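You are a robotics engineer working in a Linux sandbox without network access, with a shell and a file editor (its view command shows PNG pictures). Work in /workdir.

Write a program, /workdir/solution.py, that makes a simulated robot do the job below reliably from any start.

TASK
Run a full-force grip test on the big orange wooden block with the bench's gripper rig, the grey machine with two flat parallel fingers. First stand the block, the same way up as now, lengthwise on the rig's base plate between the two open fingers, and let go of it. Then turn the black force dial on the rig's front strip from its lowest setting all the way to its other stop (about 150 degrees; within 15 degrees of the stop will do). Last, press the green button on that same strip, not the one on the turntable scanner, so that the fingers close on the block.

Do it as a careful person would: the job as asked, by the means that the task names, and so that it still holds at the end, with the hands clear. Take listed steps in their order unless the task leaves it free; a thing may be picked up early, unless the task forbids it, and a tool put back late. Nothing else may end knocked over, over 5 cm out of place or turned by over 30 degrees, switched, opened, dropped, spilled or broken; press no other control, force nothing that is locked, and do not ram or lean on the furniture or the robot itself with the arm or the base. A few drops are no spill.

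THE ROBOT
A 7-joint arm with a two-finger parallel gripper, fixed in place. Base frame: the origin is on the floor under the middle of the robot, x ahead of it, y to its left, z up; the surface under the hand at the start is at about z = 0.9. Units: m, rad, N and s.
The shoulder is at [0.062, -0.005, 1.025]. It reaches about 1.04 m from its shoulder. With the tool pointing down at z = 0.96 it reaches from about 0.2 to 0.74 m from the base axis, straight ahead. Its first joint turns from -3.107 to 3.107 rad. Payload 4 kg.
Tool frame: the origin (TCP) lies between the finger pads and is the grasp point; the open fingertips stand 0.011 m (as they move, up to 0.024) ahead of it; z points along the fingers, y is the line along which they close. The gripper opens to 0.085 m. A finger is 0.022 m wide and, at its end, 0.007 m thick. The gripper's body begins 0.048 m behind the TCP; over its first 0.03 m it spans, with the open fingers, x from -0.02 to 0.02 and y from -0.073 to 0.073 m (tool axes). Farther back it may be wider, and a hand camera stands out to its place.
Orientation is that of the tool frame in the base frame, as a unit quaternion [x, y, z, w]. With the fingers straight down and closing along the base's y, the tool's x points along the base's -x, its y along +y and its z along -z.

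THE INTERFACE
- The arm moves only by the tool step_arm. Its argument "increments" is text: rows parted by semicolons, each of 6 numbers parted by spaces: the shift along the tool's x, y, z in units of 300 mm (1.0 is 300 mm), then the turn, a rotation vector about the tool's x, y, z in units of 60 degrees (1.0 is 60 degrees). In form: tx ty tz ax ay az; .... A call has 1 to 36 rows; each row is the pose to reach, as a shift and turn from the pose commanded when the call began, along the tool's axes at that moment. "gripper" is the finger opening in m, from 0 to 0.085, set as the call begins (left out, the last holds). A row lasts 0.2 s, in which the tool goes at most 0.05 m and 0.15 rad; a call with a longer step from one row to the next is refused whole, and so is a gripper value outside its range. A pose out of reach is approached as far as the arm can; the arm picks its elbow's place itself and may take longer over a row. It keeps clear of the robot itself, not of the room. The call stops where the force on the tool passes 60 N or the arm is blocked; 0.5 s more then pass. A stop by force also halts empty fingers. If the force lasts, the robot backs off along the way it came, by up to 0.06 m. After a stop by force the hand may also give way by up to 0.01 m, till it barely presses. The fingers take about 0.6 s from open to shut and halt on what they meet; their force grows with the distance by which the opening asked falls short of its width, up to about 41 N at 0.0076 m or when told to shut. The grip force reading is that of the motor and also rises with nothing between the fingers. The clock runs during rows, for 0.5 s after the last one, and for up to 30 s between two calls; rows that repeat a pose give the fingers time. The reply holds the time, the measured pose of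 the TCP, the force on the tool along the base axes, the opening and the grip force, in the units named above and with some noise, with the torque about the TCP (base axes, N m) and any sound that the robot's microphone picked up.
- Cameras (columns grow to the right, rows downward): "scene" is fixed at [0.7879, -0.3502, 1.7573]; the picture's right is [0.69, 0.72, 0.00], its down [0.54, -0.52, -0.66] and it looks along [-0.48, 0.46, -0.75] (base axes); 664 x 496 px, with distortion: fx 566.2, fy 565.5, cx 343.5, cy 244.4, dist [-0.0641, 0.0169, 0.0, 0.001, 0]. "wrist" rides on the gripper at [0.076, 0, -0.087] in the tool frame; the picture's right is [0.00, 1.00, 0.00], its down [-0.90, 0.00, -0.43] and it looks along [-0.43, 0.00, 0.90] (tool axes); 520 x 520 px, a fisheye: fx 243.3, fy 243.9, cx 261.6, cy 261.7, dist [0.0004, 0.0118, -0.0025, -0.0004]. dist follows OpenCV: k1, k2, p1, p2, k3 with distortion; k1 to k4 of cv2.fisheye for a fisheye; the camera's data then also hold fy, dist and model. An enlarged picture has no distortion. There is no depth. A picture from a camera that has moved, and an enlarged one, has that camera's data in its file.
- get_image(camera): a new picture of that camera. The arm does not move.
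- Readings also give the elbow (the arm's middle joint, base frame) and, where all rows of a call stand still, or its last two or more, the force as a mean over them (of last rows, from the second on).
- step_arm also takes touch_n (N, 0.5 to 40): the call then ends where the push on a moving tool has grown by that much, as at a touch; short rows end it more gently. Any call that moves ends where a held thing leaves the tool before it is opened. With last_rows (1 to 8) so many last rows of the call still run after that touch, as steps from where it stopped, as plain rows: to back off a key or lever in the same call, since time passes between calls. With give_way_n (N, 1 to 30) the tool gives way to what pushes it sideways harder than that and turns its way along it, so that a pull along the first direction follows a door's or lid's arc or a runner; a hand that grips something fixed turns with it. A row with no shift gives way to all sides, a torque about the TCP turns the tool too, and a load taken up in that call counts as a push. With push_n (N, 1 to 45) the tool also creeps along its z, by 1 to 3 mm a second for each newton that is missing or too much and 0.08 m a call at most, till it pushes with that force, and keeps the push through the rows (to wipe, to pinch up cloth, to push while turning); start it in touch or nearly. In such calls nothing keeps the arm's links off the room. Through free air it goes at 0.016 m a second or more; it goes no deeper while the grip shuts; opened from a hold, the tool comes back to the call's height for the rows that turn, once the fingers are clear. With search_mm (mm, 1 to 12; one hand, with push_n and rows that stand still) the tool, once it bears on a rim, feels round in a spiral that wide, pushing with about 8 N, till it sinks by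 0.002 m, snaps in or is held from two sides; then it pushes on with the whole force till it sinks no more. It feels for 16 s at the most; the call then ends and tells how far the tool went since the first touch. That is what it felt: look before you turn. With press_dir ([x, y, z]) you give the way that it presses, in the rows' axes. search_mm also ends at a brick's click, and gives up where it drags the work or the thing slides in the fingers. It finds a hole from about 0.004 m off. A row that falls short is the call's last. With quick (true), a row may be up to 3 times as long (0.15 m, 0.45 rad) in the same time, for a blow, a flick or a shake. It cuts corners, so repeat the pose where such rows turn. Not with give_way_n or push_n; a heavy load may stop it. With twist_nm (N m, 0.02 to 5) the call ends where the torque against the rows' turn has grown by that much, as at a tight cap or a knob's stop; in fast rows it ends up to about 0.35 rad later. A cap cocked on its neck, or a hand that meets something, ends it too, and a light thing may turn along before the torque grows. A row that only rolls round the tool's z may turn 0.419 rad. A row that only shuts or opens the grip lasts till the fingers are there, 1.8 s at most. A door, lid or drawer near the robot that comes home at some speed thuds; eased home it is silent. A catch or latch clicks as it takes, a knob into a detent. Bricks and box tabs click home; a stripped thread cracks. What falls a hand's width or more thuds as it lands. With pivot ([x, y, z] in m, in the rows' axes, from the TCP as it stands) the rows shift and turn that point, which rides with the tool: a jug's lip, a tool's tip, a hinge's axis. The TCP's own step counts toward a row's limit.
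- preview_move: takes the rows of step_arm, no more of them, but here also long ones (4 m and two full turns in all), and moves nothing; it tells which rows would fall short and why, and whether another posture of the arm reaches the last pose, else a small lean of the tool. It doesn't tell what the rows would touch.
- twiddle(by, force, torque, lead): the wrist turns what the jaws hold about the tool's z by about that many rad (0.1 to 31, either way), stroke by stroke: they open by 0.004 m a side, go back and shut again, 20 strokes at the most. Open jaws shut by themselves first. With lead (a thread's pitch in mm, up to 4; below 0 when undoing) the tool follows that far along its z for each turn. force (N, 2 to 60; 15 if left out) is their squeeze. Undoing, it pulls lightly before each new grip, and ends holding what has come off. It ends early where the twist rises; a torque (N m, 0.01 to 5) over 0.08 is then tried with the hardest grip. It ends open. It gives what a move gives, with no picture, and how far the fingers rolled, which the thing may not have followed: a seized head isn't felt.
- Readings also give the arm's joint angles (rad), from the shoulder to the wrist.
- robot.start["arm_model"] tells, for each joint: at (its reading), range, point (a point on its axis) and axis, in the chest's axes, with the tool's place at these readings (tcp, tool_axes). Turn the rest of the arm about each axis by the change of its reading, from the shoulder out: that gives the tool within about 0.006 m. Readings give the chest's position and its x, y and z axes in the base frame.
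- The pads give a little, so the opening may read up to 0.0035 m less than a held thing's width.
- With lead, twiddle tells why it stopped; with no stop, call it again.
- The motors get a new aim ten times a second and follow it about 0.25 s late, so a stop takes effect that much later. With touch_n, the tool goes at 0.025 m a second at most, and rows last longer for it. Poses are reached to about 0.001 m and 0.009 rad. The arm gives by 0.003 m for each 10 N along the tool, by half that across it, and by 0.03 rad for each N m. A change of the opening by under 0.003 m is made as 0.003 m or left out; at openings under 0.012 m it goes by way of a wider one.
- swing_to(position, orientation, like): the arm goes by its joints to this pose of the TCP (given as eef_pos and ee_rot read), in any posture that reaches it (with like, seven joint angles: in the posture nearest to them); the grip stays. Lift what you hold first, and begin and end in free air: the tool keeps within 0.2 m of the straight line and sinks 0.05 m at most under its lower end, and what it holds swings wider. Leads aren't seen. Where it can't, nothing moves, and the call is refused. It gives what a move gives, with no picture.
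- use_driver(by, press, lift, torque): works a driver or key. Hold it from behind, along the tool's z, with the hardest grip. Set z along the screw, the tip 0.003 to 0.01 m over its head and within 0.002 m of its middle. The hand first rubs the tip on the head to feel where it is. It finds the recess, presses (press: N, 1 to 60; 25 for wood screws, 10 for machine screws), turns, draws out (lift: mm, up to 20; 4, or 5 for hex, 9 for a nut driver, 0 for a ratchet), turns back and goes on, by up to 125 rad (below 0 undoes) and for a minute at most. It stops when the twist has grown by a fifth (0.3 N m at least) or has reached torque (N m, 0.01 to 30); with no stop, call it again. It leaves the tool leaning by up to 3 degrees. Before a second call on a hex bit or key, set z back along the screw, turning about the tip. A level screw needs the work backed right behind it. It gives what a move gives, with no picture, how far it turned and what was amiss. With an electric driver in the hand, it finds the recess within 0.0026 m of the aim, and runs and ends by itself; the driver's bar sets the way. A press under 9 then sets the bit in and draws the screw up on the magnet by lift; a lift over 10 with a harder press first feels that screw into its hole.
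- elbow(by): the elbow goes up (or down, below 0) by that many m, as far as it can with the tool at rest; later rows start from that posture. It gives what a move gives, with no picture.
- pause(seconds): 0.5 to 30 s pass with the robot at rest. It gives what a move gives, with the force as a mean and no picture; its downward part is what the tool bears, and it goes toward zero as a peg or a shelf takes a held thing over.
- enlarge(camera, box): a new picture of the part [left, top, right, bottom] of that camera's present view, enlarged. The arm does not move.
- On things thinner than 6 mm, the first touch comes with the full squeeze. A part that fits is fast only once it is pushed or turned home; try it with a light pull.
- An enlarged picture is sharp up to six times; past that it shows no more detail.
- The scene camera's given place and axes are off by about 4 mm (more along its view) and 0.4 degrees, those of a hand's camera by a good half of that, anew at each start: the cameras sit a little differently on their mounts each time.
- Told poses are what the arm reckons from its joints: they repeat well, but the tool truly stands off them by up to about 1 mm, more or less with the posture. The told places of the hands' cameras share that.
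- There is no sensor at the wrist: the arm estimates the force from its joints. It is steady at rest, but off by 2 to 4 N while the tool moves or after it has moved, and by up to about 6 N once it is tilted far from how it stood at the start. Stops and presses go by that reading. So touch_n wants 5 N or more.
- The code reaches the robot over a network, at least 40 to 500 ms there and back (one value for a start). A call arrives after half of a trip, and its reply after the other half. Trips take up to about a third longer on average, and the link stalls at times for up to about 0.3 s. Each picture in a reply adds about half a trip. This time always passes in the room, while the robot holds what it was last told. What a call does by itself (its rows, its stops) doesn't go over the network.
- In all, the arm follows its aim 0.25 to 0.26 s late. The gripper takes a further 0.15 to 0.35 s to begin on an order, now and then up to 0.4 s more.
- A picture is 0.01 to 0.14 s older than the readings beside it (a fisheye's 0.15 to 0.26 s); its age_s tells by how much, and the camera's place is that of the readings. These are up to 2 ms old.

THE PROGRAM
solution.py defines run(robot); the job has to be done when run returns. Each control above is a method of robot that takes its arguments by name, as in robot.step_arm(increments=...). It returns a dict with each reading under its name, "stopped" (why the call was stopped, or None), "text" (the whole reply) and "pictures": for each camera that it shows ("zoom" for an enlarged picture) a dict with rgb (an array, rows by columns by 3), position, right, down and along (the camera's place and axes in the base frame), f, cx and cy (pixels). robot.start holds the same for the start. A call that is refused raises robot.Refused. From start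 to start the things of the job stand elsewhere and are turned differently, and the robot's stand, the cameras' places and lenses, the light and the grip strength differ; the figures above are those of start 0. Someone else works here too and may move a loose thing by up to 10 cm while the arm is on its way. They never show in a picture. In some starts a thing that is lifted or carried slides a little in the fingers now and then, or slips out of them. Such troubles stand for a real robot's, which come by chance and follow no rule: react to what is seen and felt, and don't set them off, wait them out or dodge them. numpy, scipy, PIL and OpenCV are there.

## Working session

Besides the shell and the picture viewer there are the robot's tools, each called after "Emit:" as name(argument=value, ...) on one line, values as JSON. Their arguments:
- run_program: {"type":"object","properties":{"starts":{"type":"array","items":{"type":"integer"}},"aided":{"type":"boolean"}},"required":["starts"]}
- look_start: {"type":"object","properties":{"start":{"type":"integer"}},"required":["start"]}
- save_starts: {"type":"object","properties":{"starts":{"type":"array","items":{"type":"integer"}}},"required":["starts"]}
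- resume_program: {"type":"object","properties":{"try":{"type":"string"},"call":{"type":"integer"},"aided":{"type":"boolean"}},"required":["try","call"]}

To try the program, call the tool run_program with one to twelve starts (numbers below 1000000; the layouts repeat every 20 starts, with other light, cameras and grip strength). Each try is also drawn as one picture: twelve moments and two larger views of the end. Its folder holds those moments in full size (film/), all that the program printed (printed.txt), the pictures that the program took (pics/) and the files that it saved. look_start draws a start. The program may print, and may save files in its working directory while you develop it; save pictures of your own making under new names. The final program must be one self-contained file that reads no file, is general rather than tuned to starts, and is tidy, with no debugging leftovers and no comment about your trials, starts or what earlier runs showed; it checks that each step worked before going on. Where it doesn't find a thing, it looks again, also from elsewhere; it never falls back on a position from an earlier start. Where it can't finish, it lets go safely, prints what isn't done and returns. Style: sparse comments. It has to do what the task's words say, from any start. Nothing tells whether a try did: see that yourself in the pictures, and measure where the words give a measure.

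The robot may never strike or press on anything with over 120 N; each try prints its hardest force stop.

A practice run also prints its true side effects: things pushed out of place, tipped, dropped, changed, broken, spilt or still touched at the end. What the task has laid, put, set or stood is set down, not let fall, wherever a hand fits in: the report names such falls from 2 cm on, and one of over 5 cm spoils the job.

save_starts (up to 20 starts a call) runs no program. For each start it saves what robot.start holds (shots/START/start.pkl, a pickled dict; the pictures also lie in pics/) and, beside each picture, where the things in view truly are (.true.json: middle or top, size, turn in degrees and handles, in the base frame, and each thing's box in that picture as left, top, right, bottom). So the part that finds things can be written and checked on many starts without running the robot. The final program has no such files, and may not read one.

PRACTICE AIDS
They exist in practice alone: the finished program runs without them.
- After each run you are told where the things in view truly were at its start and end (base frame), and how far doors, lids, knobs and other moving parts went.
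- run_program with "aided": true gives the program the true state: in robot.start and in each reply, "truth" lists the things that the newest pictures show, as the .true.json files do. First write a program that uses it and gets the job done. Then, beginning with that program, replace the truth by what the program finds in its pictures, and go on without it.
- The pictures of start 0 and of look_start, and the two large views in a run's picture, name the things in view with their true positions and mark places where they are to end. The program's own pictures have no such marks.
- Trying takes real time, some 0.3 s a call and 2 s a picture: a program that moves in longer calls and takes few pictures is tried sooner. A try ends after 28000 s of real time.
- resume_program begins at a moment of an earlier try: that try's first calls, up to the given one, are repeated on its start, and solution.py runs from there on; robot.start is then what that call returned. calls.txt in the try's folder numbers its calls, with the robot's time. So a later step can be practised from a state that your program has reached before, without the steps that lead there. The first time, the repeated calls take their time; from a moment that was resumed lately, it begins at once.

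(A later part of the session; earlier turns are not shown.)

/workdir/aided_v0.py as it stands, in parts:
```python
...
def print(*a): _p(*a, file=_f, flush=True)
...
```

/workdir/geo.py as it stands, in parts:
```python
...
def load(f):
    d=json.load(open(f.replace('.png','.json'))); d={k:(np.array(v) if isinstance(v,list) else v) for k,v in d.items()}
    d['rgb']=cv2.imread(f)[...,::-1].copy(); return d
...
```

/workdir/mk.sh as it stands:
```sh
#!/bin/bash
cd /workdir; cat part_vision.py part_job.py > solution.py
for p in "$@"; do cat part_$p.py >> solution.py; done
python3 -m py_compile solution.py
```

View /workdir/runs/015_start1036/film.png

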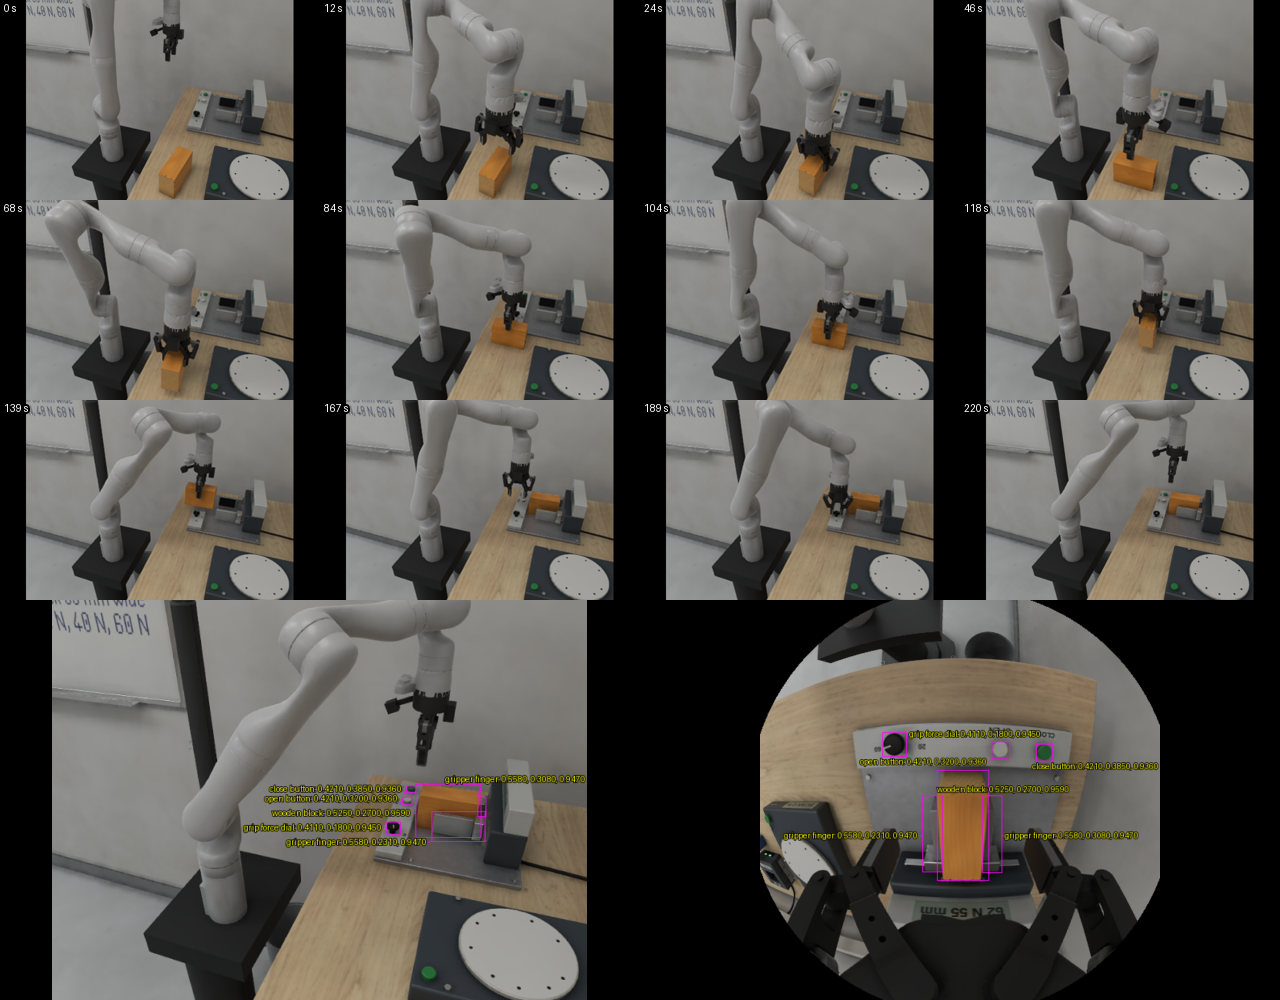

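```bash
cd /workdir && python3 -c "
import pickle,glob,numpy as np
S=set()
for p in sorted(glob.glob('shots/*/start.pkl')):
    s=pickle.load(open(p,'rb'))
    S.add(tuple(np.round(np.array(s['chest position'])+s['arm_model']['point'][1],2)))
print(S)
"; ./mk.sh; grep -n "truth\|open(\|_log\|print" solution.py; python3 -m pyflakes solution.py 2>&1 | head; wc -l solution.py; md5sum solution.py
```

```text
{(np.float64(0.06), np.float64(0.0), np.float64(1.02)), (np.float64(0.06), np.float64(-0.01), np.float64(1.02)), (np.float64(0.07), np.float64(-0.0), np.float64(1.02))}
689:            print(f"Not done: {', '.join(name for name, _ in steps[index:])} ({reason}).")
692:    print('Done: the block is in the rig, the dial is at its stop and the fingers are closed.')
python3.13: No module named pyflakes
692 solution.py
b4a36c58867f1b8d6995bd4b5d785fbb  solution.py
```

Emit:
run_program(starts=[2000,2001,2002,2003,2004,2005,2006,2007,2008,2009])

```text
start 2000: the program ran to its end; ended at 159 s after 80 calls; force stops 0; side effects: none; picture: runs/016_start2000/film.png
truly, at the start (base frame, m): wooden block middle [0.488, -0.159, 0.946], turned -103.0 degrees; gripper test bed top [0.576, 0.32, 0.912], turned 180.0 degrees; grip force dial middle [0.461, 0.23, 0.945], turned to -75.0 degrees (shut -75.0, open 75.0); close button middle [0.471, 0.435, 0.936], slid to -0.0 (shut 0.0, open 0.004); scan button middle [0.591, -0.145, 0.951], slid to -0.0 (shut 0.0, open 0.004); gripper finger middle [0.608, 0.257, 0.947], slid to 0.0 (shut 0.0, open 0.05); open button middle [0.471, 0.37, 0.936], slid to -0.0 (shut 0.0, open 0.004); scanner turntable middle [0.721, -0.06, 0.952], turned to 0.0 degrees (shut 0.0, open 360.0)
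truly, at the end (base frame, m): wooden block middle [0.574, 0.32, 0.959], turned 0.0 degrees; grip force dial middle [0.461, 0.23, 0.945], turned to 74.2 degrees (shut -75.0, open 75.0); close button middle [0.471, 0.435, 0.936], slid to -0.0 (shut 0.0, open 0.004); open button middle [0.471, 0.37, 0.936], slid to -0.0 (shut 0.0, open 0.004); gripper finger middle [0.608, 0.281, 0.947], slid to 0.0245 (shut 0.0, open 0.05); gripper finger middle [0.608, 0.358, 0.947], slid to 0.0245 (shut 0.0, open 0.05)
truly, parts that move: grip force dial turns from -75 (shut) to 75 (open) degrees: -75 at the start, -75 to 74.2 on the way, 74.2 at the end; close button slides from 0 (shut) to 4 (open) mm: -0 at the start, -0 to 3.5 on the way, -0 at the end; scan button slides from 0 (shut) to 4 (open) mm: -0 at the start, -0 to -0 on the way, -0 at the end; gripper finger slides from 0 (shut) to 50 (open) mm: 0 at the start, 0 to 24.5 on the way, 24.5 at the end; open button slides from 0 (shut) to 4 (open) mm: -0 at the start, -0 to -0 on the way, -0 at the end; scanner turntable turns from 0 (shut) to 360 (open) degrees: 0 at the start, 0 to 0 on the way, 0 at the end
Done: the block is in the rig, the dial is at its stop and the fingers are closed.

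start 2001: the program ran to its end; ended at 125 s after 82 calls; force stops 0; side effects: none; picture: runs/016_start2001/film.png
truly, at the start (base frame, m): wooden block middle [0.456, -0.163, 0.946], turned -62.0 degrees; gripper test bed top [0.526, 0.32, 0.912], turned 180.0 degrees; grip force dial middle [0.411, 0.23, 0.945], turned to -75.0 degrees (shut -75.0, open 75.0); close button middle [0.421, 0.435, 0.936], slid to -0.0 (shut 0.0, open 0.004); scan button middle [0.541, -0.145, 0.951], slid to -0.0 (shut 0.0, open 0.004); gripper finger middle [0.558, 0.257, 0.947], slid to 0.0 (shut 0.0, open 0.05); scanner turntable middle [0.671, -0.06, 0.952], turned to 0.0 degrees (shut 0.0, open 360.0); open button middle [0.421, 0.37, 0.936], slid to -0.0 (shut 0.0, open 0.004); gripper finger middle [0.558, 0.383, 0.947], slid to 0.0 (shut 0.0, open 0.05)
truly, at the end (base frame, m): wooden block middle [0.526, 0.32, 0.959], turned 0.0 degrees; grip force dial middle [0.411, 0.23, 0.945], turned to 73.8 degrees (shut -75.0, open 75.0); close button middle [0.421, 0.435, 0.936], slid to -0.0 (shut 0.0, open 0.004); open button middle [0.421, 0.37, 0.936], slid to -0.0 (shut 0.0, open 0.004); gripper finger middle [0.558, 0.358, 0.947], slid to 0.0245 (shut 0.0, open 0.05); gripper finger middle [0.558, 0.281, 0.947], slid to 0.0245 (shut 0.0, open 0.05)
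truly, parts that move: grip force dial turns from -75 (shut) to 75 (open) degrees: -75 at the start, -75 to 73.8 on the way, 73.8 at the end; close button slides from 0 (shut) to 4 (open) mm: -0 at the start, -0 to 3.4 on the way, -0 at the end; scan button slides from 0 (shut) to 4 (open) mm: -0 at the start, -0 to -0 on the way, -0 at the end; gripper finger slides from 0 (shut) to 50 (open) mm: 0 at the start, 0 to 24.5 on the way, 24.5 at the end; scanner turntable turns from 0 (shut) to 360 (open) degrees: 0 at the start, 0 to 0 on the way, 0 at the end; open button slides from 0 (shut) to 4 (open) mm: -0 at the start, -0 to -0 on the way, -0 at the end
Done: the block is in the rig, the dial is at its stop and the fingers are closed.

start 2002: the program ran to its end; ended at 151 s after 89 calls; force stops 0; side effects: none; picture: runs/016_start2002/film.png
truly, at the start (base frame, m): wooden block middle [0.526, -0.097, 0.946], turned 150.0 degrees; gripper test bed top [0.626, 0.27, 0.912], turned 180.0 degrees; grip force dial middle [0.511, 0.18, 0.945], turned to -75.0 degrees (shut -75.0, open 75.0); close button middle [0.521, 0.385, 0.936], slid to -0.0 (shut 0.0, open 0.004); scan button middle [0.641, -0.195, 0.951], slid to -0.0 (shut 0.0, open 0.004); gripper finger middle [0.658, 0.207, 0.947], slid to 0.0 (shut 0.0, open 0.05)
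truly, at the end (base frame, m): wooden block middle [0.626, 0.27, 0.959], turned 180.0 degrees; grip force dial middle [0.511, 0.18, 0.945], turned to 73.9 degrees (shut -75.0, open 75.0); close button middle [0.521, 0.385, 0.936], slid to -0.0 (shut 0.0, open 0.004); open button middle [0.521, 0.32, 0.936], slid to -0.0 (shut 0.0, open 0.004); gripper finger middle [0.658, 0.231, 0.947], slid to 0.0245 (shut 0.0, open 0.05); gripper finger middle [0.658, 0.308, 0.947], slid to 0.0245 (shut 0.0, open 0.05)
truly, parts that move: grip force dial turns from -75 (shut) to 75 (open) degrees: -75 at the start, -75 to 73.9 on the way, 73.9 at the end; close button slides from 0 (shut) to 4 (open) mm: -0 at the start, -0 to 3.5 on the way, -0 at the end; scan button slides from 0 (shut) to 4 (open) mm: -0 at the start, -0 to -0 on the way, -0 at the end; gripper finger slides from 0 (shut) to 50 (open) mm: 0 at the start, 0 to 24.5 on the way, 24.5 at the end; open button slides from 0 (shut) to 4 (open) mm: -0 at the start, -0 to -0 on the way, -0 at the end; scanner turntable turns from 0 (shut) to 360 (open) degrees: 0 at the start, 0 to 0 on the way, 0 at the end
Done: the block is in the rig, the dial is at its stop and the fingers are closed.

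start 2003: the program ran to its end; ended at 126 s after 78 calls; force stops 0; side effects: none; picture: runs/016_start2003/film.png
truly, at the start (base frame, m): wooden block middle [0.447, -0.067, 0.946], turned 14.0 degrees; gripper test bed top [0.576, 0.32, 0.912], turned 180.0 degrees; grip force dial middle [0.461, 0.23, 0.945], turned to -75.0 degrees (shut -75.0, open 75.0); close button middle [0.471, 0.435, 0.936], slid to -0.0 (shut 0.0, open 0.004); gripper finger middle [0.608, 0.257, 0.947], slid to 0.0 (shut 0.0, open 0.05); open button middle [0.471, 0.37, 0.936], slid to -0.0 (shut 0.0, open 0.004)
truly, at the end (base frame, m): wooden block middle [0.575, 0.32, 0.959], turned 180.0 degrees; grip force dial middle [0.461, 0.23, 0.945], turned to 73.8 degrees (shut -75.0, open 75.0); close button middle [0.471, 0.435, 0.936], slid to -0.0 (shut 0.0, open 0.004); open button middle [0.471, 0.37, 0.936], slid to -0.0 (shut 0.0, open 0.004); gripper finger middle [0.608, 0.358, 0.947], slid to 0.0245 (shut 0.0, open 0.05); gripper finger middle [0.608, 0.281, 0.947], slid to 0.0245 (shut 0.0, open 0.05)
truly, parts that move: grip force dial turns from -75 (shut) to 75 (open) degrees: -75 at the start, -75 to 73.8 on the way, 73.8 at the end; close button slides from 0 (shut) to 4 (open) mm: -0 at the start, -0 to 3.6 on the way, -0 at the end; gripper finger slides from 0 (shut) to 50 (open) mm: 0 at the start, 0 to 24.5 on the way, 24.5 at the end; open button slides from 0 (shut) to 4 (open) mm: -0 at the start, -0 to -0 on the way, -0 at the end; scan button slides from 0 (shut) to 4 (open) mm: -0 at the start, -0 to -0 on the way, -0 at the end; scanner turntable turns from 0 (shut) to 360 (open) degrees: 0 at the start, 0 to 0 on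 the way, 0 at the end
Done: the block is in the rig, the dial is at its stop and the fingers are closed.

start 2004: the program ran to its end; ended at 151 s after 78 calls; force stops 0; side effects: none; picture: runs/016_start2004/film.png
truly, at the start (base frame, m): wooden block middle [0.47, -0.12, 0.946], turned 127.0 degrees; gripper test bed top [0.576, 0.32, 0.912], turned 180.0 degrees; grip force dial middle [0.461, 0.23, 0.945], turned to -75.0 degrees (shut -75.0, open 75.0); close button middle [0.471, 0.435, 0.936], slid to -0.0 (shut 0.0, open 0.004); open button middle [0.471, 0.37, 0.936], slid to -0.0 (shut 0.0, open 0.004)
truly, at the end (base frame, m): wooden block middle [0.576, 0.32, 0.959], turned 180.0 degrees; grip force dial middle [0.461, 0.23, 0.945], turned to 73.9 degrees (shut -75.0, open 75.0); close button middle [0.471, 0.435, 0.936], slid to -0.0 (shut 0.0, open 0.004); open button middle [0.471, 0.37, 0.936], slid to -0.0 (shut 0.0, open 0.004); gripper finger middle [0.608, 0.358, 0.947], slid to 0.0245 (shut 0.0, open 0.05); gripper finger middle [0.608, 0.281, 0.947], slid to 0.0245 (shut 0.0, open 0.05)
truly, parts that move: grip force dial turns from -75 (shut) to 75 (open) degrees: -75 at the start, -75 to 73.9 on the way, 73.9 at the end; close button slides from 0 (shut) to 4 (open) mm: -0 at the start, -0 to 3.5 on the way, -0 at the end; open button slides from 0 (shut) to 4 (open) mm: -0 at the start, -0 to -0 on the way, -0 at the end; gripper finger slides from 0 (shut) to 50 (open) mm: 0 at the start, 0 to 24.5 on the way, 24.5 at the end; scan button slides from 0 (shut) to 4 (open) mm: -0 at the start, -0 to -0 on the way, -0 at the end; scanner turntable turns from 0 (shut) to 360 (open) degrees: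 0 at the start, 0 to 0 on the way, 0 at the end
Done: the block is in the rig, the dial is at its stop and the fingers are closed.

start 2005: the program ran to its end; ended at 154 s after 101 calls; force stops 0; side effects: none; picture: runs/016_start2005/film.png
truly, at the start (base frame, m): wooden block middle [0.421, -0.081, 0.946], turned -72.0 degrees; gripper test bed top [0.526, 0.32, 0.912], turned 180.0 degrees; grip force dial middle [0.411, 0.23, 0.945], turned to -75.0 degrees (shut -75.0, open 75.0); close button middle [0.421, 0.435, 0.936], slid to -0.0 (shut 0.0, open 0.004); scan button middle [0.541, -0.145, 0.951], slid to -0.0 (shut 0.0, open 0.004); scanner turntable middle [0.671, -0.06, 0.952], turned to 0.0 degrees (shut 0.0, open 360.0); battery pack middle [0.661, -0.222, 0.945], turned -94.0 degrees
truly, at the end (base frame, m): wooden block middle [0.526, 0.32, 0.959], turned 0.0 degrees; grip force dial middle [0.411, 0.23, 0.945], turned to 74.5 degrees (shut -75.0, open 75.0); close button middle [0.421, 0.435, 0.936], slid to -0.0 (shut 0.0, open 0.004); open button middle [0.421, 0.37, 0.936], slid to -0.0 (shut 0.0, open 0.004); gripper finger middle [0.558, 0.281, 0.947], slid to 0.0245 (shut 0.0, open 0.05); gripper finger middle [0.558, 0.358, 0.947], slid to 0.0245 (shut 0.0, open 0.05)
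truly, parts that move: grip force dial turns from -75 (shut) to 75 (open) degrees: -75 at the start, -75 to 74.5 on the way, 74.5 at the end; close button slides from 0 (shut) to 4 (open) mm: -0 at the start, -0 to 3.6 on the way, -0 at the end; scan button slides from 0 (shut) to 4 (open) mm: -0 at the start, -0 to -0 on the way, -0 at the end; scanner turntable turns from 0 (shut) to 360 (open) degrees: 0 at the start, 0 to 0 on the way, 0 at the end; gripper finger slides from 0 (shut) to 50 (open) mm: 0 at the start, 0 to 24.5 on the way, 24.5 at the end; open button slides from 0 (shut) to 4 (open) mm: -0 at the start, -0 to -0 on the way, -0 at the end
Done: the block is in the rig, the dial is at its stop and the fingers are closed.

start 2006: the program ran to its end; ended at 126 s after 75 calls; force stops 0; side effects: none; picture: runs/016_start2006/film.png
truly, at the start (base frame, m): wooden block middle [0.485, 0.048, 0.946], turned 4.0 degrees; grip force dial middle [0.461, 0.18, 0.945], turned to -75.0 degrees (shut -75.0, open 75.0); close button middle [0.471, 0.385, 0.936], slid to -0.0 (shut 0.0, open 0.004); gripper finger middle [0.608, 0.207, 0.947], slid to 0.0 (shut 0.0, open 0.05); open button middle [0.471, 0.32, 0.936], slid to -0.0 (shut 0.0, open 0.004); scan button middle [0.591, -0.195, 0.951], slid to -0.0 (shut 0.0, open 0.004); gripper finger middle [0.608, 0.333, 0.947], slid to 0.0 (shut 0.0, open 0.05); scanner turntable middle [0.721, -0.11, 0.952], turned to 0.0 degrees (shut 0.0, open 360.0)
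truly, at the end (base frame, m): wooden block middle [0.575, 0.27, 0.959], turned 180.0 degrees; grip force dial middle [0.461, 0.18, 0.945], turned to 74.3 degrees (shut -75.0, open 75.0); close button middle [0.471, 0.385, 0.936], slid to -0.0 (shut 0.0, open 0.004); open button middle [0.471, 0.32, 0.936], slid to -0.0 (shut 0.0, open 0.004); gripper finger middle [0.608, 0.308, 0.947], slid to 0.0245 (shut 0.0, open 0.05); gripper finger middle [0.608, 0.231, 0.947], slid to 0.0245 (shut 0.0, open 0.05)
truly, parts that move: grip force dial turns from -75 (shut) to 75 (open) degrees: -75 at the start, -75 to 74.3 on the way, 74.3 at the end; close button slides from 0 (shut) to 4 (open) mm: -0 at the start, -0 to 3.5 on the way, -0 at the end; gripper finger slides from 0 (shut) to 50 (open) mm: 0 at the start, 0 to 24.5 on the way, 24.5 at the end; open button slides from 0 (shut) to 4 (open) mm: -0 at the start, -0 to -0 on the way, -0 at the end; scan button slides from 0 (shut) to 4 (open) mm: -0 at the start, -0 to -0 on the way, -0 at the end; scanner turntable turns from 0 (shut) to 360 (open) degrees: 0 at the start, 0 to 0 on the way, 0 at the end
Done: the block is in the rig, the dial is at its stop and the fingers are closed.

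start 2007: the program ran to its end; ended at 206 s after 113 calls; force stops 0; side effects: none; picture: runs/016_start2007/film.png
truly, at the start (base frame, m): wooden block middle [0.454, -0.015, 0.946], turned 56.0 degrees; gripper test bed top [0.526, 0.27, 0.912], turned 180.0 degrees; grip force dial middle [0.411, 0.18, 0.945], turned to -75.0 degrees (shut -75.0, open 75.0); close button middle [0.421, 0.385, 0.936], slid to -0.0 (shut 0.0, open 0.004); scan button middle [0.541, -0.195, 0.951], slid to -0.0 (shut 0.0, open 0.004); scanner turntable middle [0.671, -0.11, 0.952], turned to 0.0 degrees (shut 0.0, open 360.0); gripper finger middle [0.558, 0.207, 0.947], slid to 0.0 (shut 0.0, open 0.05)
truly, at the end (base frame, m): wooden block middle [0.526, 0.27, 0.959], turned 0.0 degrees; grip force dial middle [0.411, 0.18, 0.945], turned to 74.3 degrees (shut -75.0, open 75.0); close button middle [0.421, 0.385, 0.936], slid to -0.0 (shut 0.0, open 0.004); open button middle [0.421, 0.32, 0.936], slid to -0.0 (shut 0.0, open 0.004); gripper finger middle [0.558, 0.308, 0.947], slid to 0.0245 (shut 0.0, open 0.05); gripper finger middle [0.558, 0.231, 0.947], slid to 0.0245 (shut 0.0, open 0.05)
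truly, parts that move: grip force dial turns from -75 (shut) to 75 (open) degrees: -75 at the start, -75 to 74.3 on the way, 74.3 at the end; close button slides from 0 (shut) to 4 (open) mm: -0 at the start, -0 to 3.6 on the way, -0 at the end; scan button slides from 0 (shut) to 4 (open) mm: -0 at the start, -0 to -0 on the way, -0 at the end; scanner turntable turns from 0 (shut) to 360 (open) degrees: 0 at the start, 0 to 0 on the way, 0 at the end; gripper finger slides from 0 (shut) to 50 (open) mm: 0 at the start, 0 to 24.5 on the way, 24.5 at the end; open button slides from 0 (shut) to 4 (open) mm: -0 at the start, -0 to -0 on the way, -0 at the end
Done: the block is in the rig, the dial is at its stop and the fingers are closed.

start 2008: the program ran to its end; ended at 139 s after 79 calls; force stops 0; side effects: none; picture: runs/016_start2008/film.png
truly, at the start (base frame, m): wooden block middle [0.542, -0.045, 0.946], turned -11.0 degrees; gripper test bed top [0.626, 0.32, 0.912], turned 180.0 degrees; grip force dial middle [0.511, 0.23, 0.945], turned to -75.0 degrees (shut -75.0, open 75.0); close button middle [0.521, 0.435, 0.936], slid to -0.0 (shut 0.0, open 0.004); open button middle [0.521, 0.37, 0.936], slid to -0.0 (shut 0.0, open 0.004)
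truly, at the end (base frame, m): wooden block middle [0.625, 0.32, 0.959], turned 180.0 degrees; grip force dial middle [0.511, 0.23, 0.945], turned to 74.3 degrees (shut -75.0, open 75.0); close button middle [0.521, 0.435, 0.936], slid to -0.0 (shut 0.0, open 0.004); open button middle [0.521, 0.37, 0.936], slid to -0.0 (shut 0.0, open 0.004); gripper finger middle [0.658, 0.358, 0.947], slid to 0.0245 (shut 0.0, open 0.05); gripper finger middle [0.658, 0.281, 0.947], slid to 0.0245 (shut 0.0, open 0.05)
truly, parts that move: grip force dial turns from -75 (shut) to 75 (open) degrees: -75 at the start, -75 to 74.3 on the way, 74.3 at the end; close button slides from 0 (shut) to 4 (open) mm: -0 at the start, -0 to 3.4 on the way, -0 at the end; open button slides from 0 (shut) to 4 (open) mm: -0 at the start, -0 to -0 on the way, -0 at the end; gripper finger slides from 0 (shut) to 50 (open) mm: 0 at the start, 0 to 24.5 on the way, 24.5 at the end; scanner turntable turns from 0 (shut) to 360 (open) degrees: 0 at the start, 0 to 0 on the way, 0 at the end; scan button slides from 0 (shut) to 4 (open) mm: -0 at the start, -0 to -0 on the way, -0 at the end
Done: the block is in the rig, the dial is at its stop and the fingers are closed.

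start 2009: the program ran to its end; ended at 129 s after 77 calls; force stops 0; side effects: none; picture: runs/016_start2009/film.png
truly, at the start (base frame, m): wooden block middle [0.554, -0.1, 0.946], turned -116.0 degrees; gripper test bed top [0.626, 0.27, 0.912], turned 180.0 degrees; grip force dial middle [0.511, 0.18, 0.945], turned to -75.0 degrees (shut -75.0, open 75.0); close button middle [0.521, 0.385, 0.936], slid to -0.0 (shut 0.0, open 0.004); open button middle [0.521, 0.32, 0.936], slid to -0.0 (shut 0.0, open 0.004); gripper finger middle [0.658, 0.207, 0.947], slid to 0.0 (shut 0.0, open 0.05)
truly, at the end (base frame, m): wooden block middle [0.626, 0.27, 0.959], turned 0.0 degrees; grip force dial middle [0.511, 0.18, 0.945], turned to 73.9 degrees (shut -75.0, open 75.0); close button middle [0.521, 0.385, 0.936], slid to -0.0 (shut 0.0, open 0.004); open button middle [0.521, 0.32, 0.936], slid to -0.0 (shut 0.0, open 0.004); gripper finger middle [0.658, 0.308, 0.947], slid to 0.0245 (shut 0.0, open 0.05); gripper finger middle [0.658, 0.231, 0.947], slid to 0.0245 (shut 0.0, open 0.05)
truly, parts that move: grip force dial turns from -75 (shut) to 75 (open) degrees: -75 at the start, -75 to 73.9 on the way, 73.9 at the end; close button slides from 0 (shut) to 4 (open) mm: -0 at the start, -0 to 3.5 on the way, -0 at the end; open button slides from 0 (shut) to 4 (open) mm: -0 at the start, -0 to -0 on the way, -0 at the end; gripper finger slides from 0 (shut) to 50 (open) mm: 0 at the start, 0 to 24.5 on the way, 24.5 at the end; scan button slides from 0 (shut) to 4 (open) mm: -0 at the start, -0 to -0 on the way, -0 at the end; scanner turntable turns from 0 (shut) to 360 (open) degrees: 0 at the start, 0 to 0 on the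 way, 0 at the end
Done: the block is in the rig, the dial is at its stop and the fingers are closed.
```

Emit:
run_program(starts=[2010,2011,2012,2013,2014,2015,2016,2017,2018,2019])

```text
start 2010: the program ran to its end; ended at 118 s after 77 calls; force stops 0; side effects: none; picture: runs/017_start2010/film.png
truly, at the start (base frame, m): wooden block middle [0.562, 0.003, 0.946], turned 76.0 degrees; gripper test bed top [0.626, 0.32, 0.912], turned 180.0 degrees; grip force dial middle [0.511, 0.23, 0.945], turned to -75.0 degrees (shut -75.0, open 75.0); close button middle [0.521, 0.435, 0.936], slid to -0.0 (shut 0.0, open 0.004); gripper finger middle [0.658, 0.257, 0.947], slid to 0.0 (shut 0.0, open 0.05); open button middle [0.521, 0.37, 0.936], slid to -0.0 (shut 0.0, open 0.004)
truly, at the end (base frame, m): wooden block middle [0.626, 0.32, 0.959], turned 180.0 degrees; grip force dial middle [0.511, 0.23, 0.945], turned to 75.0 degrees (shut -75.0, open 75.0); close button middle [0.521, 0.435, 0.936], slid to -0.0 (shut 0.0, open 0.004); open button middle [0.521, 0.37, 0.936], slid to -0.0 (shut 0.0, open 0.004); gripper finger middle [0.658, 0.358, 0.947], slid to 0.0245 (shut 0.0, open 0.05); gripper finger middle [0.658, 0.281, 0.947], slid to 0.0245 (shut 0.0, open 0.05)
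truly, parts that move: grip force dial turns from -75 (shut) to 75 (open) degrees: -75 at the start, -75 to 75 on the way, 75 at the end; close button slides from 0 (shut) to 4 (open) mm: -0 at the start, -0 to 3.4 on the way, -0 at the end; gripper finger slides from 0 (shut) to 50 (open) mm: 0 at the start, 0 to 24.5 on the way, 24.5 at the end; open button slides from 0 (shut) to 4 (open) mm: -0 at the start, -0 to -0 on the way, -0 at the end; scan button slides from 0 (shut) to 4 (open) mm: -0 at the start, -0 to -0 on the way, -0 at the end; scanner turntable turns from 0 (shut) to 360 (open) degrees: 0 at the start, 0 to 0 on the way, 0 at the end
Done: the block is in the rig, the dial is at its stop and the fingers are closed.

start 2011: the program ran to its end; ended at 126 s after 78 calls; force stops 0; side effects: none; picture: runs/017_start2011/film.png
truly, at the start (base frame, m): wooden block middle [0.394, -0.032, 0.946], turned -46.0 degrees; gripper test bed top [0.526, 0.32, 0.912], turned 180.0 degrees; grip force dial middle [0.411, 0.23, 0.945], turned to -75.0 degrees (shut -75.0, open 75.0); close button middle [0.421, 0.435, 0.936], slid to -0.0 (shut 0.0, open 0.004); scan button middle [0.541, -0.145, 0.951], slid to -0.0 (shut 0.0, open 0.004); scanner turntable middle [0.671, -0.06, 0.952], turned to 0.0 degrees (shut 0.0, open 360.0); gripper finger middle [0.558, 0.257, 0.947], slid to 0.0 (shut 0.0, open 0.05)
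truly, at the end (base frame, m): wooden block middle [0.526, 0.32, 0.959], turned 0.0 degrees; grip force dial middle [0.411, 0.23, 0.945], turned to 74.5 degrees (shut -75.0, open 75.0); close button middle [0.421, 0.435, 0.936], slid to -0.0 (shut 0.0, open 0.004); open button middle [0.421, 0.37, 0.936], slid to -0.0 (shut 0.0, open 0.004); gripper finger middle [0.558, 0.358, 0.947], slid to 0.0245 (shut 0.0, open 0.05); gripper finger middle [0.558, 0.281, 0.947], slid to 0.0245 (shut 0.0, open 0.05)
truly, parts that move: grip force dial turns from -75 (shut) to 75 (open) degrees: -75 at the start, -75 to 74.5 on the way, 74.5 at the end; close button slides from 0 (shut) to 4 (open) mm: -0 at the start, -0 to 3.6 on the way, -0 at the end; scan button slides from 0 (shut) to 4 (open) mm: -0 at the start, -0 to -0 on the way, -0 at the end; scanner turntable turns from 0 (shut) to 360 (open) degrees: 0 at the start, 0 to 0 on the way, 0 at the end; gripper finger slides from 0 (shut) to 50 (open) mm: 0 at the start, 0 to 24.5 on the way, 24.5 at the end; open button slides from 0 (shut) to 4 (open) mm: -0 at the start, -0 to -0 on the way, -0 at the end
Done: the block is in the rig, the dial is at its stop and the fingers are closed.

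start 2012: the program ran to its end; ended at 156 s after 83 calls; force stops 0; side effects: none; picture: runs/017_start2012/film.png
truly, at the start (base frame, m): wooden block middle [0.453, -0.092, 0.946], turned 11.0 degrees; gripper test bed top [0.576, 0.37, 0.912], turned 180.0 degrees; grip force dial middle [0.461, 0.28, 0.945], turned to -75.0 degrees (shut -75.0, open 75.0); close button middle [0.471, 0.485, 0.936], slid to -0.0 (shut 0.0, open 0.004); scan button middle [0.591, -0.095, 0.951], slid to -0.0 (shut 0.0, open 0.004); scanner turntable middle [0.721, -0.01, 0.952], turned to 0.0 degrees (shut 0.0, open 360.0)
truly, at the end (base frame, m): wooden block middle [0.575, 0.37, 0.959], turned 180.0 degrees; grip force dial middle [0.461, 0.28, 0.945], turned to 75.0 degrees (shut -75.0, open 75.0); close button middle [0.471, 0.485, 0.936], slid to -0.0 (shut 0.0, open 0.004); open button middle [0.471, 0.42, 0.936], slid to -0.0 (shut 0.0, open 0.004); gripper finger middle [0.608, 0.331, 0.947], slid to 0.0245 (shut 0.0, open 0.05); gripper finger middle [0.608, 0.408, 0.947], slid to 0.0245 (shut 0.0, open 0.05); left workbench drawer middle [0.552, 0.079, 0.776], slid to 0.0 (shut 0.0, open 0.465)
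truly, parts that move: grip force dial turns from -75 (shut) to 75 (open) degrees: -75 at the start, -75 to 75 on the way, 75 at the end; close button slides from 0 (shut) to 4 (open) mm: -0 at the start, -0 to 3.5 on the way, -0 at the end; scan button slides from 0 (shut) to 4 (open) mm: -0 at the start, -0 to -0 on the way, -0 at the end; scanner turntable turns from 0 (shut) to 360 (open) degrees: 0 at the start, 0 to 0 on the way, 0 at the end; gripper finger slides from 0 (shut) to 50 (open) mm: 0 at the start, 0 to 24.5 on the way, 24.5 at the end; open button slides from 0 (shut) to 4 (open) mm: -0 at the start, -0 to -0 on the way, -0 at the end; left workbench drawer slides from 0 (shut) to 465 (open) mm: 0 at the start, 0 to 0 on the way, 0 at the end
Done: the block is in the rig, the dial is at its stop and the fingers are closed.

start 2013: the program ran to its end; ended at 269 s after 153 calls; force stops 0; side effects: none; picture: runs/017_start2013/film.png
truly, at the start (base frame, m): wooden block middle [0.494, -0.183, 0.946], turned 45.0 degrees; gripper test bed top [0.576, 0.32, 0.912], turned 180.0 degrees; grip force dial middle [0.461, 0.23, 0.945], turned to -75.0 degrees (shut -75.0, open 75.0); close button middle [0.471, 0.435, 0.936], slid to -0.0 (shut 0.0, open 0.004); open button middle [0.471, 0.37, 0.936], slid to -0.0 (shut 0.0, open 0.004); gripper finger middle [0.608, 0.257, 0.947], slid to 0.0 (shut 0.0, open 0.05); gripper finger middle [0.608, 0.383, 0.947], slid to 0.0 (shut 0.0, open 0.05)
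truly, at the end (base frame, m): wooden block middle [0.575, 0.32, 0.959], turned 180.0 degrees; grip force dial middle [0.461, 0.23, 0.945], turned to 73.9 degrees (shut -75.0, open 75.0); close button middle [0.471, 0.435, 0.936], slid to -0.0 (shut 0.0, open 0.004); open button middle [0.471, 0.37, 0.936], slid to -0.0 (shut 0.0, open 0.004); gripper finger middle [0.608, 0.358, 0.947], slid to 0.0245 (shut 0.0, open 0.05); gripper finger middle [0.608, 0.281, 0.947], slid to 0.0245 (shut 0.0, open 0.05)
truly, parts that move: grip force dial turns from -75 (shut) to 75 (open) degrees: -75 at the start, -75 to 73.9 on the way, 73.9 at the end; close button slides from 0 (shut) to 4 (open) mm: -0 at the start, -0 to 3.6 on the way, -0 at the end; open button slides from 0 (shut) to 4 (open) mm: -0 at the start, -0 to -0 on the way, -0 at the end; gripper finger slides from 0 (shut) to 50 (open) mm: 0 at the start, 0 to 24.5 on the way, 24.5 at the end; scan button slides from 0 (shut) to 4 (open) mm: -0 at the start, -0 to -0 on the way, -0 at the end; scanner turntable turns from 0 (shut) to 360 (open) degrees: 0 at the start, 0 to 0 on the way, 0 at the end; sprung charger contacts slides from 0 (shut) to 2 (open) mm: -0 at the start, -0 to -0 on the way, -0 at the end
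Done: the block is in the rig, the dial is at its stop and the fingers are closed.

start 2014: the program ran to its end; ended at 118 s after 77 calls; force stops 0; side effects: none; picture: runs/017_start2014/film.png
truly, at the start (base frame, m): wooden block middle [0.527, 0.046, 0.946], turned 95.0 degrees; gripper test bed top [0.576, 0.32, 0.912], turned 180.0 degrees; grip force dial middle [0.461, 0.23, 0.945], turned to -75.0 degrees (shut -75.0, open 75.0); close button middle [0.471, 0.435, 0.936], slid to -0.0 (shut 0.0, open 0.004); open button middle [0.471, 0.37, 0.936], slid to -0.0 (shut 0.0, open 0.004); gripper finger middle [0.608, 0.257, 0.947], slid to 0.0 (shut 0.0, open 0.05); gripper finger middle [0.608, 0.383, 0.947], slid to 0.0 (shut 0.0, open 0.05)
truly, at the end (base frame, m): wooden block middle [0.575, 0.32, 0.959], turned 180.0 degrees; grip force dial middle [0.461, 0.23, 0.945], turned to 75.0 degrees (shut -75.0, open 75.0); close button middle [0.471, 0.435, 0.936], slid to -0.0 (shut 0.0, open 0.004); open button middle [0.471, 0.37, 0.936], slid to -0.0 (shut 0.0, open 0.004); gripper finger middle [0.608, 0.358, 0.947], slid to 0.0245 (shut 0.0, open 0.05); gripper finger middle [0.608, 0.281, 0.947], slid to 0.0245 (shut 0.0, open 0.05)
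truly, parts that move: grip force dial turns from -75 (shut) to 75 (open) degrees: -75 at the start, -75 to 75 on the way, 75 at the end; close button slides from 0 (shut) to 4 (open) mm: -0 at the start, -0 to 3.5 on the way, -0 at the end; open button slides from 0 (shut) to 4 (open) mm: -0 at the start, -0 to -0 on the way, -0 at the end; gripper finger slides from 0 (shut) to 50 (open) mm: 0 at the start, 0 to 24.5 on the way, 24.5 at the end; scan button slides from 0 (shut) to 4 (open) mm: -0 at the start, -0 to -0 on the way, -0 at the end; scanner turntable turns from 0 (shut) to 360 (open) degrees: 0 at the start, 0 to 0 on the way, 0 at the end
Done: the block is in the rig, the dial is at its stop and the fingers are closed.

start 2015: the program ran to its end; ended at 114 s after 74 calls; force stops 0; side effects: none; picture: runs/017_start2015/film.png
truly, at the start (base frame, m): wooden block middle [0.604, 0.081, 0.946], turned -159.0 degrees; gripper test bed top [0.626, 0.32, 0.912], turned 180.0 degrees; grip force dial middle [0.511, 0.23, 0.945], turned to -75.0 degrees (shut -75.0, open 75.0); close button middle [0.521, 0.435, 0.936], slid to -0.0 (shut 0.0, open 0.004); open button middle [0.521, 0.37, 0.936], slid to -0.0 (shut 0.0, open 0.004)
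truly, at the end (base frame, m): wooden block middle [0.625, 0.32, 0.959], turned 0.0 degrees; grip force dial middle [0.511, 0.23, 0.945], turned to 73.9 degrees (shut -75.0, open 75.0); close button middle [0.521, 0.435, 0.936], slid to -0.0 (shut 0.0, open 0.004); open button middle [0.521, 0.37, 0.936], slid to -0.0 (shut 0.0, open 0.004); gripper finger middle [0.658, 0.281, 0.947], slid to 0.0245 (shut 0.0, open 0.05); gripper finger middle [0.658, 0.358, 0.947], slid to 0.0245 (shut 0.0, open 0.05)
truly, parts that move: grip force dial turns from -75 (shut) to 75 (open) degrees: -75 at the start, -75 to 73.9 on the way, 73.9 at the end; close button slides from 0 (shut) to 4 (open) mm: -0 at the start, -0 to 3.4 on the way, -0 at the end; open button slides from 0 (shut) to 4 (open) mm: -0 at the start, -0 to -0 on the way, -0 at the end; gripper finger slides from 0 (shut) to 50 (open) mm: 0 at the start, 0 to 24.5 on the way, 24.5 at the end; scanner turntable turns from 0 (shut) to 360 (open) degrees: 0 at the start, 0 to 0 on the way, 0 at the end; scan button slides from 0 (shut) to 4 (open) mm: -0 at the start, -0 to -0 on the way, -0 at the end
Done: the block is in the rig, the dial is at its stop and the fingers are closed.

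start 2016: the program ran to its end; ended at 125 s after 80 calls; force stops 0; side effects: none; picture: runs/017_start2016/film.png
truly, at the start (base frame, m): wooden block middle [0.413, -0.169, 0.946], turned 79.0 degrees; gripper test bed top [0.526, 0.27, 0.912], turned 180.0 degrees; grip force dial middle [0.411, 0.18, 0.945], turned to -75.0 degrees (shut -75.0, open 75.0); close button middle [0.421, 0.385, 0.936], slid to -0.0 (shut 0.0, open 0.004); open button middle [0.421, 0.32, 0.936], slid to -0.0 (shut 0.0, open 0.004); gripper finger middle [0.558, 0.207, 0.947], slid to 0.0 (shut 0.0, open 0.05); gripper finger middle [0.558, 0.333, 0.947], slid to 0.0 (shut 0.0, open 0.05)
truly, at the end (base frame, m): wooden block middle [0.525, 0.27, 0.959], turned 180.0 degrees; grip force dial middle [0.411, 0.18, 0.945], turned to 74.9 degrees (shut -75.0, open 75.0); close button middle [0.421, 0.385, 0.936], slid to -0.0 (shut 0.0, open 0.004); open button middle [0.421, 0.32, 0.936], slid to -0.0 (shut 0.0, open 0.004); gripper finger middle [0.558, 0.231, 0.947], slid to 0.0245 (shut 0.0, open 0.05); gripper finger middle [0.558, 0.308, 0.947], slid to 0.0245 (shut 0.0, open 0.05)
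truly, parts that move: grip force dial turns from -75 (shut) to 75 (open) degrees: -75 at the start, -75 to 75 on the way, 74.9 at the end; close button slides from 0 (shut) to 4 (open) mm: -0 at the start, -0 to 3.6 on the way, -0 at the end; open button slides from 0 (shut) to 4 (open) mm: -0 at the start, -0 to -0 on the way, -0 at the end; gripper finger slides from 0 (shut) to 50 (open) mm: 0 at the start, 0 to 24.5 on the way, 24.5 at the end; scan button slides from 0 (shut) to 4 (open) mm: -0 at the start, -0 to -0 on the way, -0 at the end; scanner turntable turns from 0 (shut) to 360 (open) degrees: 0 at the start, 0 to 0 on the way, 0 at the end
Done: the block is in the rig, the dial is at its stop and the fingers are closed.

start 2017: the program ran to its end; ended at 225 s after 144 calls; force stops 0; side effects: none; picture: runs/017_start2017/film.png
truly, at the start (base frame, m): wooden block middle [0.508, -0.092, 0.946], turned 163.0 degrees; gripper test bed top [0.626, 0.32, 0.912], turned 180.0 degrees; grip force dial middle [0.511, 0.23, 0.945], turned to -75.0 degrees (shut -75.0, open 75.0); close button middle [0.521, 0.435, 0.936], slid to -0.0 (shut 0.0, open 0.004); scan button middle [0.641, -0.145, 0.951], slid to -0.0 (shut 0.0, open 0.004)
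truly, at the end (base frame, m): wooden block middle [0.626, 0.32, 0.959], turned 0.0 degrees; grip force dial middle [0.511, 0.23, 0.945], turned to 75.0 degrees (shut -75.0, open 75.0); close button middle [0.521, 0.435, 0.936], slid to -0.0 (shut 0.0, open 0.004); open button middle [0.521, 0.37, 0.936], slid to -0.0 (shut 0.0, open 0.004); gripper finger middle [0.658, 0.358, 0.947], slid to 0.0245 (shut 0.0, open 0.05); gripper finger middle [0.658, 0.281, 0.947], slid to 0.0245 (shut 0.0, open 0.05); left workbench drawer middle [0.602, 0.029, 0.776], slid to 0.0 (shut 0.0, open 0.465)
truly, parts that move: grip force dial turns from -75 (shut) to 75 (open) degrees: -75 at the start, -75 to 75 on the way, 75 at the end; close button slides from 0 (shut) to 4 (open) mm: -0 at the start, -0 to 3.4 on the way, -0 at the end; scan button slides from 0 (shut) to 4 (open) mm: -0 at the start, -0 to -0 on the way, -0 at the end; open button slides from 0 (shut) to 4 (open) mm: -0 at the start, -0 to -0 on the way, -0 at the end; gripper finger slides from 0 (shut) to 50 (open) mm: 0 at the start, 0 to 24.5 on the way, 24.5 at the end; left workbench drawer slides from 0 (shut) to 465 (open) mm: 0 at the start, 0 to 0 on the way, 0 at the end; scanner turntable turns from 0 (shut) to 360 (open) degrees: 0 at the start, 0 to 0 on the way, 0 at the end
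Done: the block is in the rig, the dial is at its stop and the fingers are closed.

start 2018: the program ran to its end; ended at 150 s after 88 calls; force stops 0; side effects: none; picture: runs/017_start2018/film.png
truly, at the start (base frame, m): wooden block middle [0.512, 0.145, 0.946], turned 23.0 degrees; gripper test bed top [0.576, 0.37, 0.912], turned 180.0 degrees; grip force dial middle [0.461, 0.28, 0.945], turned to -75.0 degrees (shut -75.0, open 75.0); close button middle [0.471, 0.485, 0.936], slid to -0.0 (shut 0.0, open 0.004); open button middle [0.471, 0.42, 0.936], slid to -0.0 (shut 0.0, open 0.004); gripper finger middle [0.608, 0.307, 0.947], slid to 0.0 (shut 0.0, open 0.05)
truly, at the end (base frame, m): wooden block middle [0.575, 0.37, 0.959], turned -180.0 degrees; grip force dial middle [0.461, 0.28, 0.945], turned to 74.1 degrees (shut -75.0, open 75.0); close button middle [0.471, 0.485, 0.936], slid to -0.0 (shut 0.0, open 0.004); open button middle [0.471, 0.42, 0.936], slid to -0.0 (shut 0.0, open 0.004); gripper finger middle [0.608, 0.332, 0.947], slid to 0.0245 (shut 0.0, open 0.05); gripper finger middle [0.608, 0.408, 0.947], slid to 0.0245 (shut 0.0, open 0.05)
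truly, parts that move: grip force dial turns from -75 (shut) to 75 (open) degrees: -75 at the start, -75 to 74.1 on the way, 74.1 at the end; close button slides from 0 (shut) to 4 (open) mm: -0 at the start, -0 to 3.5 on the way, -0 at the end; open button slides from 0 (shut) to 4 (open) mm: -0 at the start, -0 to -0 on the way, -0 at the end; gripper finger slides from 0 (shut) to 50 (open) mm: 0 at the start, 0 to 24.5 on the way, 24.5 at the end; scan button slides from 0 (shut) to 4 (open) mm: -0 at the start, -0 to -0 on the way, -0 at the end; left workbench drawer slides from 0 (shut) to 465 (open) mm: 0 at the start, 0 to 0 on the way, 0 at the end; scanner turntable turns from 0 (shut) to 360 (open) degrees: 0 at the start, 0 to 0 on the way, 0 at the end
Done: the block is in the rig, the dial is at its stop and the fingers are closed.

start 2019: the program ran to its end; ended at 194 s after 121 calls; force stops 0; side effects: none; picture: runs/017_start2019/film.png
truly, at the start (base frame, m): wooden block middle [0.529, -0.056, 0.946], turned 85.0 degrees; gripper test bed top [0.576, 0.32, 0.912], turned 180.0 degrees; grip force dial middle [0.461, 0.23, 0.945], turned to -75.0 degrees (shut -75.0, open 75.0); close button middle [0.471, 0.435, 0.936], slid to -0.0 (shut 0.0, open 0.004); open button middle [0.471, 0.37, 0.936], slid to -0.0 (shut 0.0, open 0.004); gripper finger middle [0.608, 0.257, 0.947], slid to 0.0 (shut 0.0, open 0.05); gripper finger middle [0.608, 0.383, 0.947], slid to 0.0 (shut 0.0, open 0.05)
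truly, at the end (base frame, m): wooden block middle [0.575, 0.32, 0.959], turned 0.0 degrees; grip force dial middle [0.461, 0.23, 0.945], turned to 74.7 degrees (shut -75.0, open 75.0); close button middle [0.471, 0.435, 0.936], slid to -0.0 (shut 0.0, open 0.004); open button middle [0.471, 0.37, 0.936], slid to -0.0 (shut 0.0, open 0.004); gripper finger middle [0.608, 0.281, 0.947], slid to 0.0245 (shut 0.0, open 0.05); gripper finger middle [0.608, 0.358, 0.947], slid to 0.0245 (shut 0.0, open 0.05)
truly, parts that move: grip force dial turns from -75 (shut) to 75 (open) degrees: -75 at the start, -75 to 74.7 on the way, 74.7 at the end; close button slides from 0 (shut) to 4 (open) mm: -0 at the start, -0 to 3.5 on the way, -0 at the end; open button slides from 0 (shut) to 4 (open) mm: -0 at the start, -0 to -0 on the way, -0 at the end; gripper finger slides from 0 (shut) to 50 (open) mm: 0 at the start, 0 to 24.5 on the way, 24.5 at the end; scan button slides from 0 (shut) to 4 (open) mm: -0 at the start, -0 to -0 on the way, -0 at the end; scanner turntable turns from 0 (shut) to 360 (open) degrees: 0 at the start, 0 to 0 on the way, 0 at the end
Done: the block is in the rig, the dial is at its stop and the fingers are closed.
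```

View /workdir/runs/016_start2007/film.png

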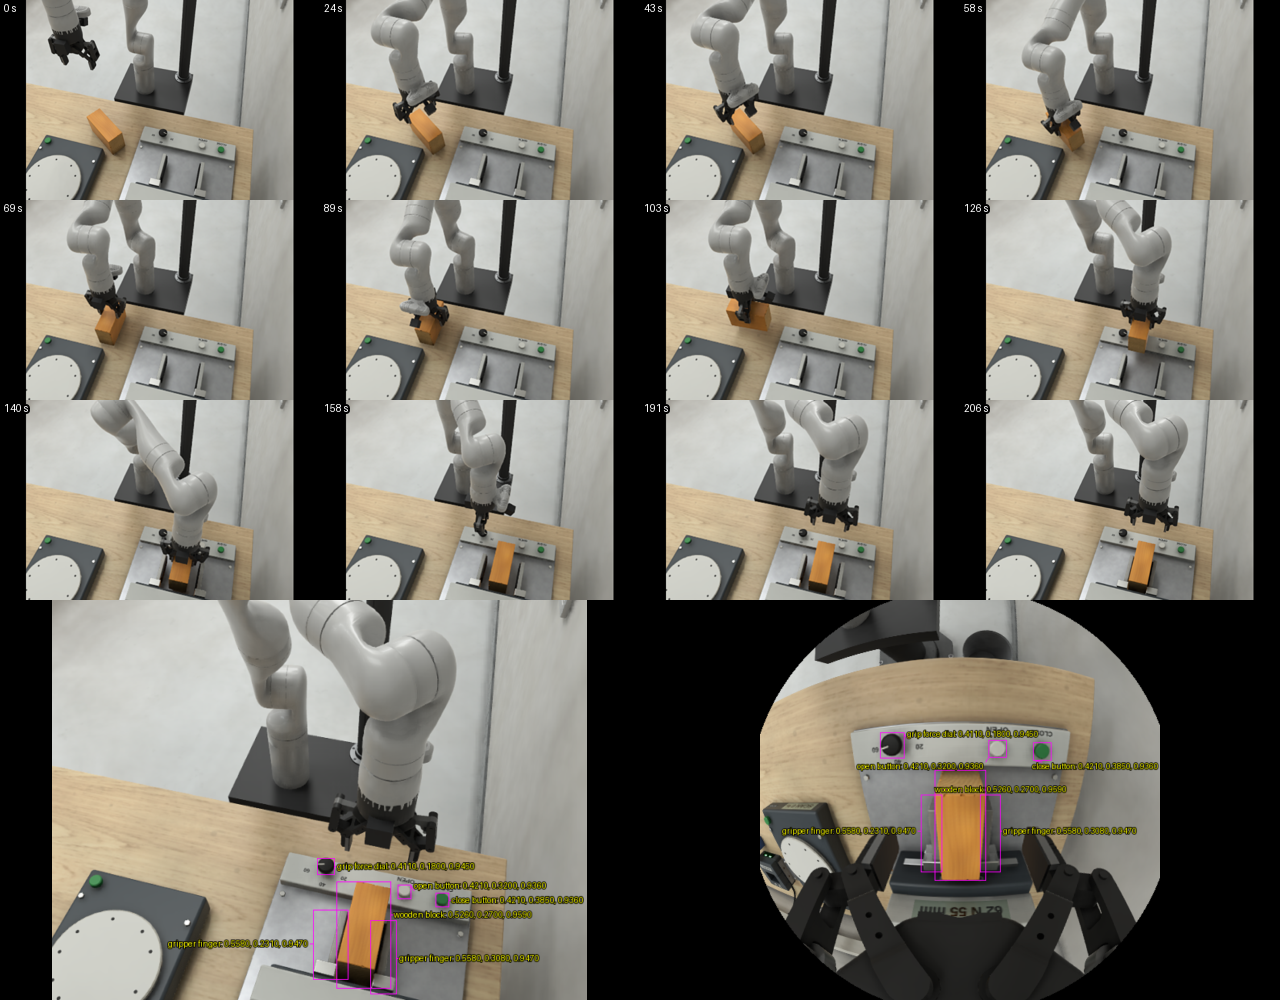

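```bash
cd /workdir && ls runs/016_start2007/pics | head -8; ls runs/016_start2007/pics | wc -l; cat $(ls runs/016_start2007/pics/*wrist.json | sed -n 8p)
```

```text
000_scene.json
000_scene.png
000_wrist.json
000_wrist.png
003_wrist.json
003_wrist.png
005_wrist.json
005_wrist.png
96
{"position": [0.4983, 0.0518, 1.0717], "right": [0.8298, -0.5581, 0.0034], "down": [-0.5055, -0.7489, 0.4284], "along": [-0.2365, -0.3572, -0.9035], "f": 243.3, "cx": 261.6, "cy": 261.7, "fy": 243.9, "dist": [0.0004, 0.0118, -0.0025, -0.0004], "model": "fisheye", "age_s": 0.222}
```

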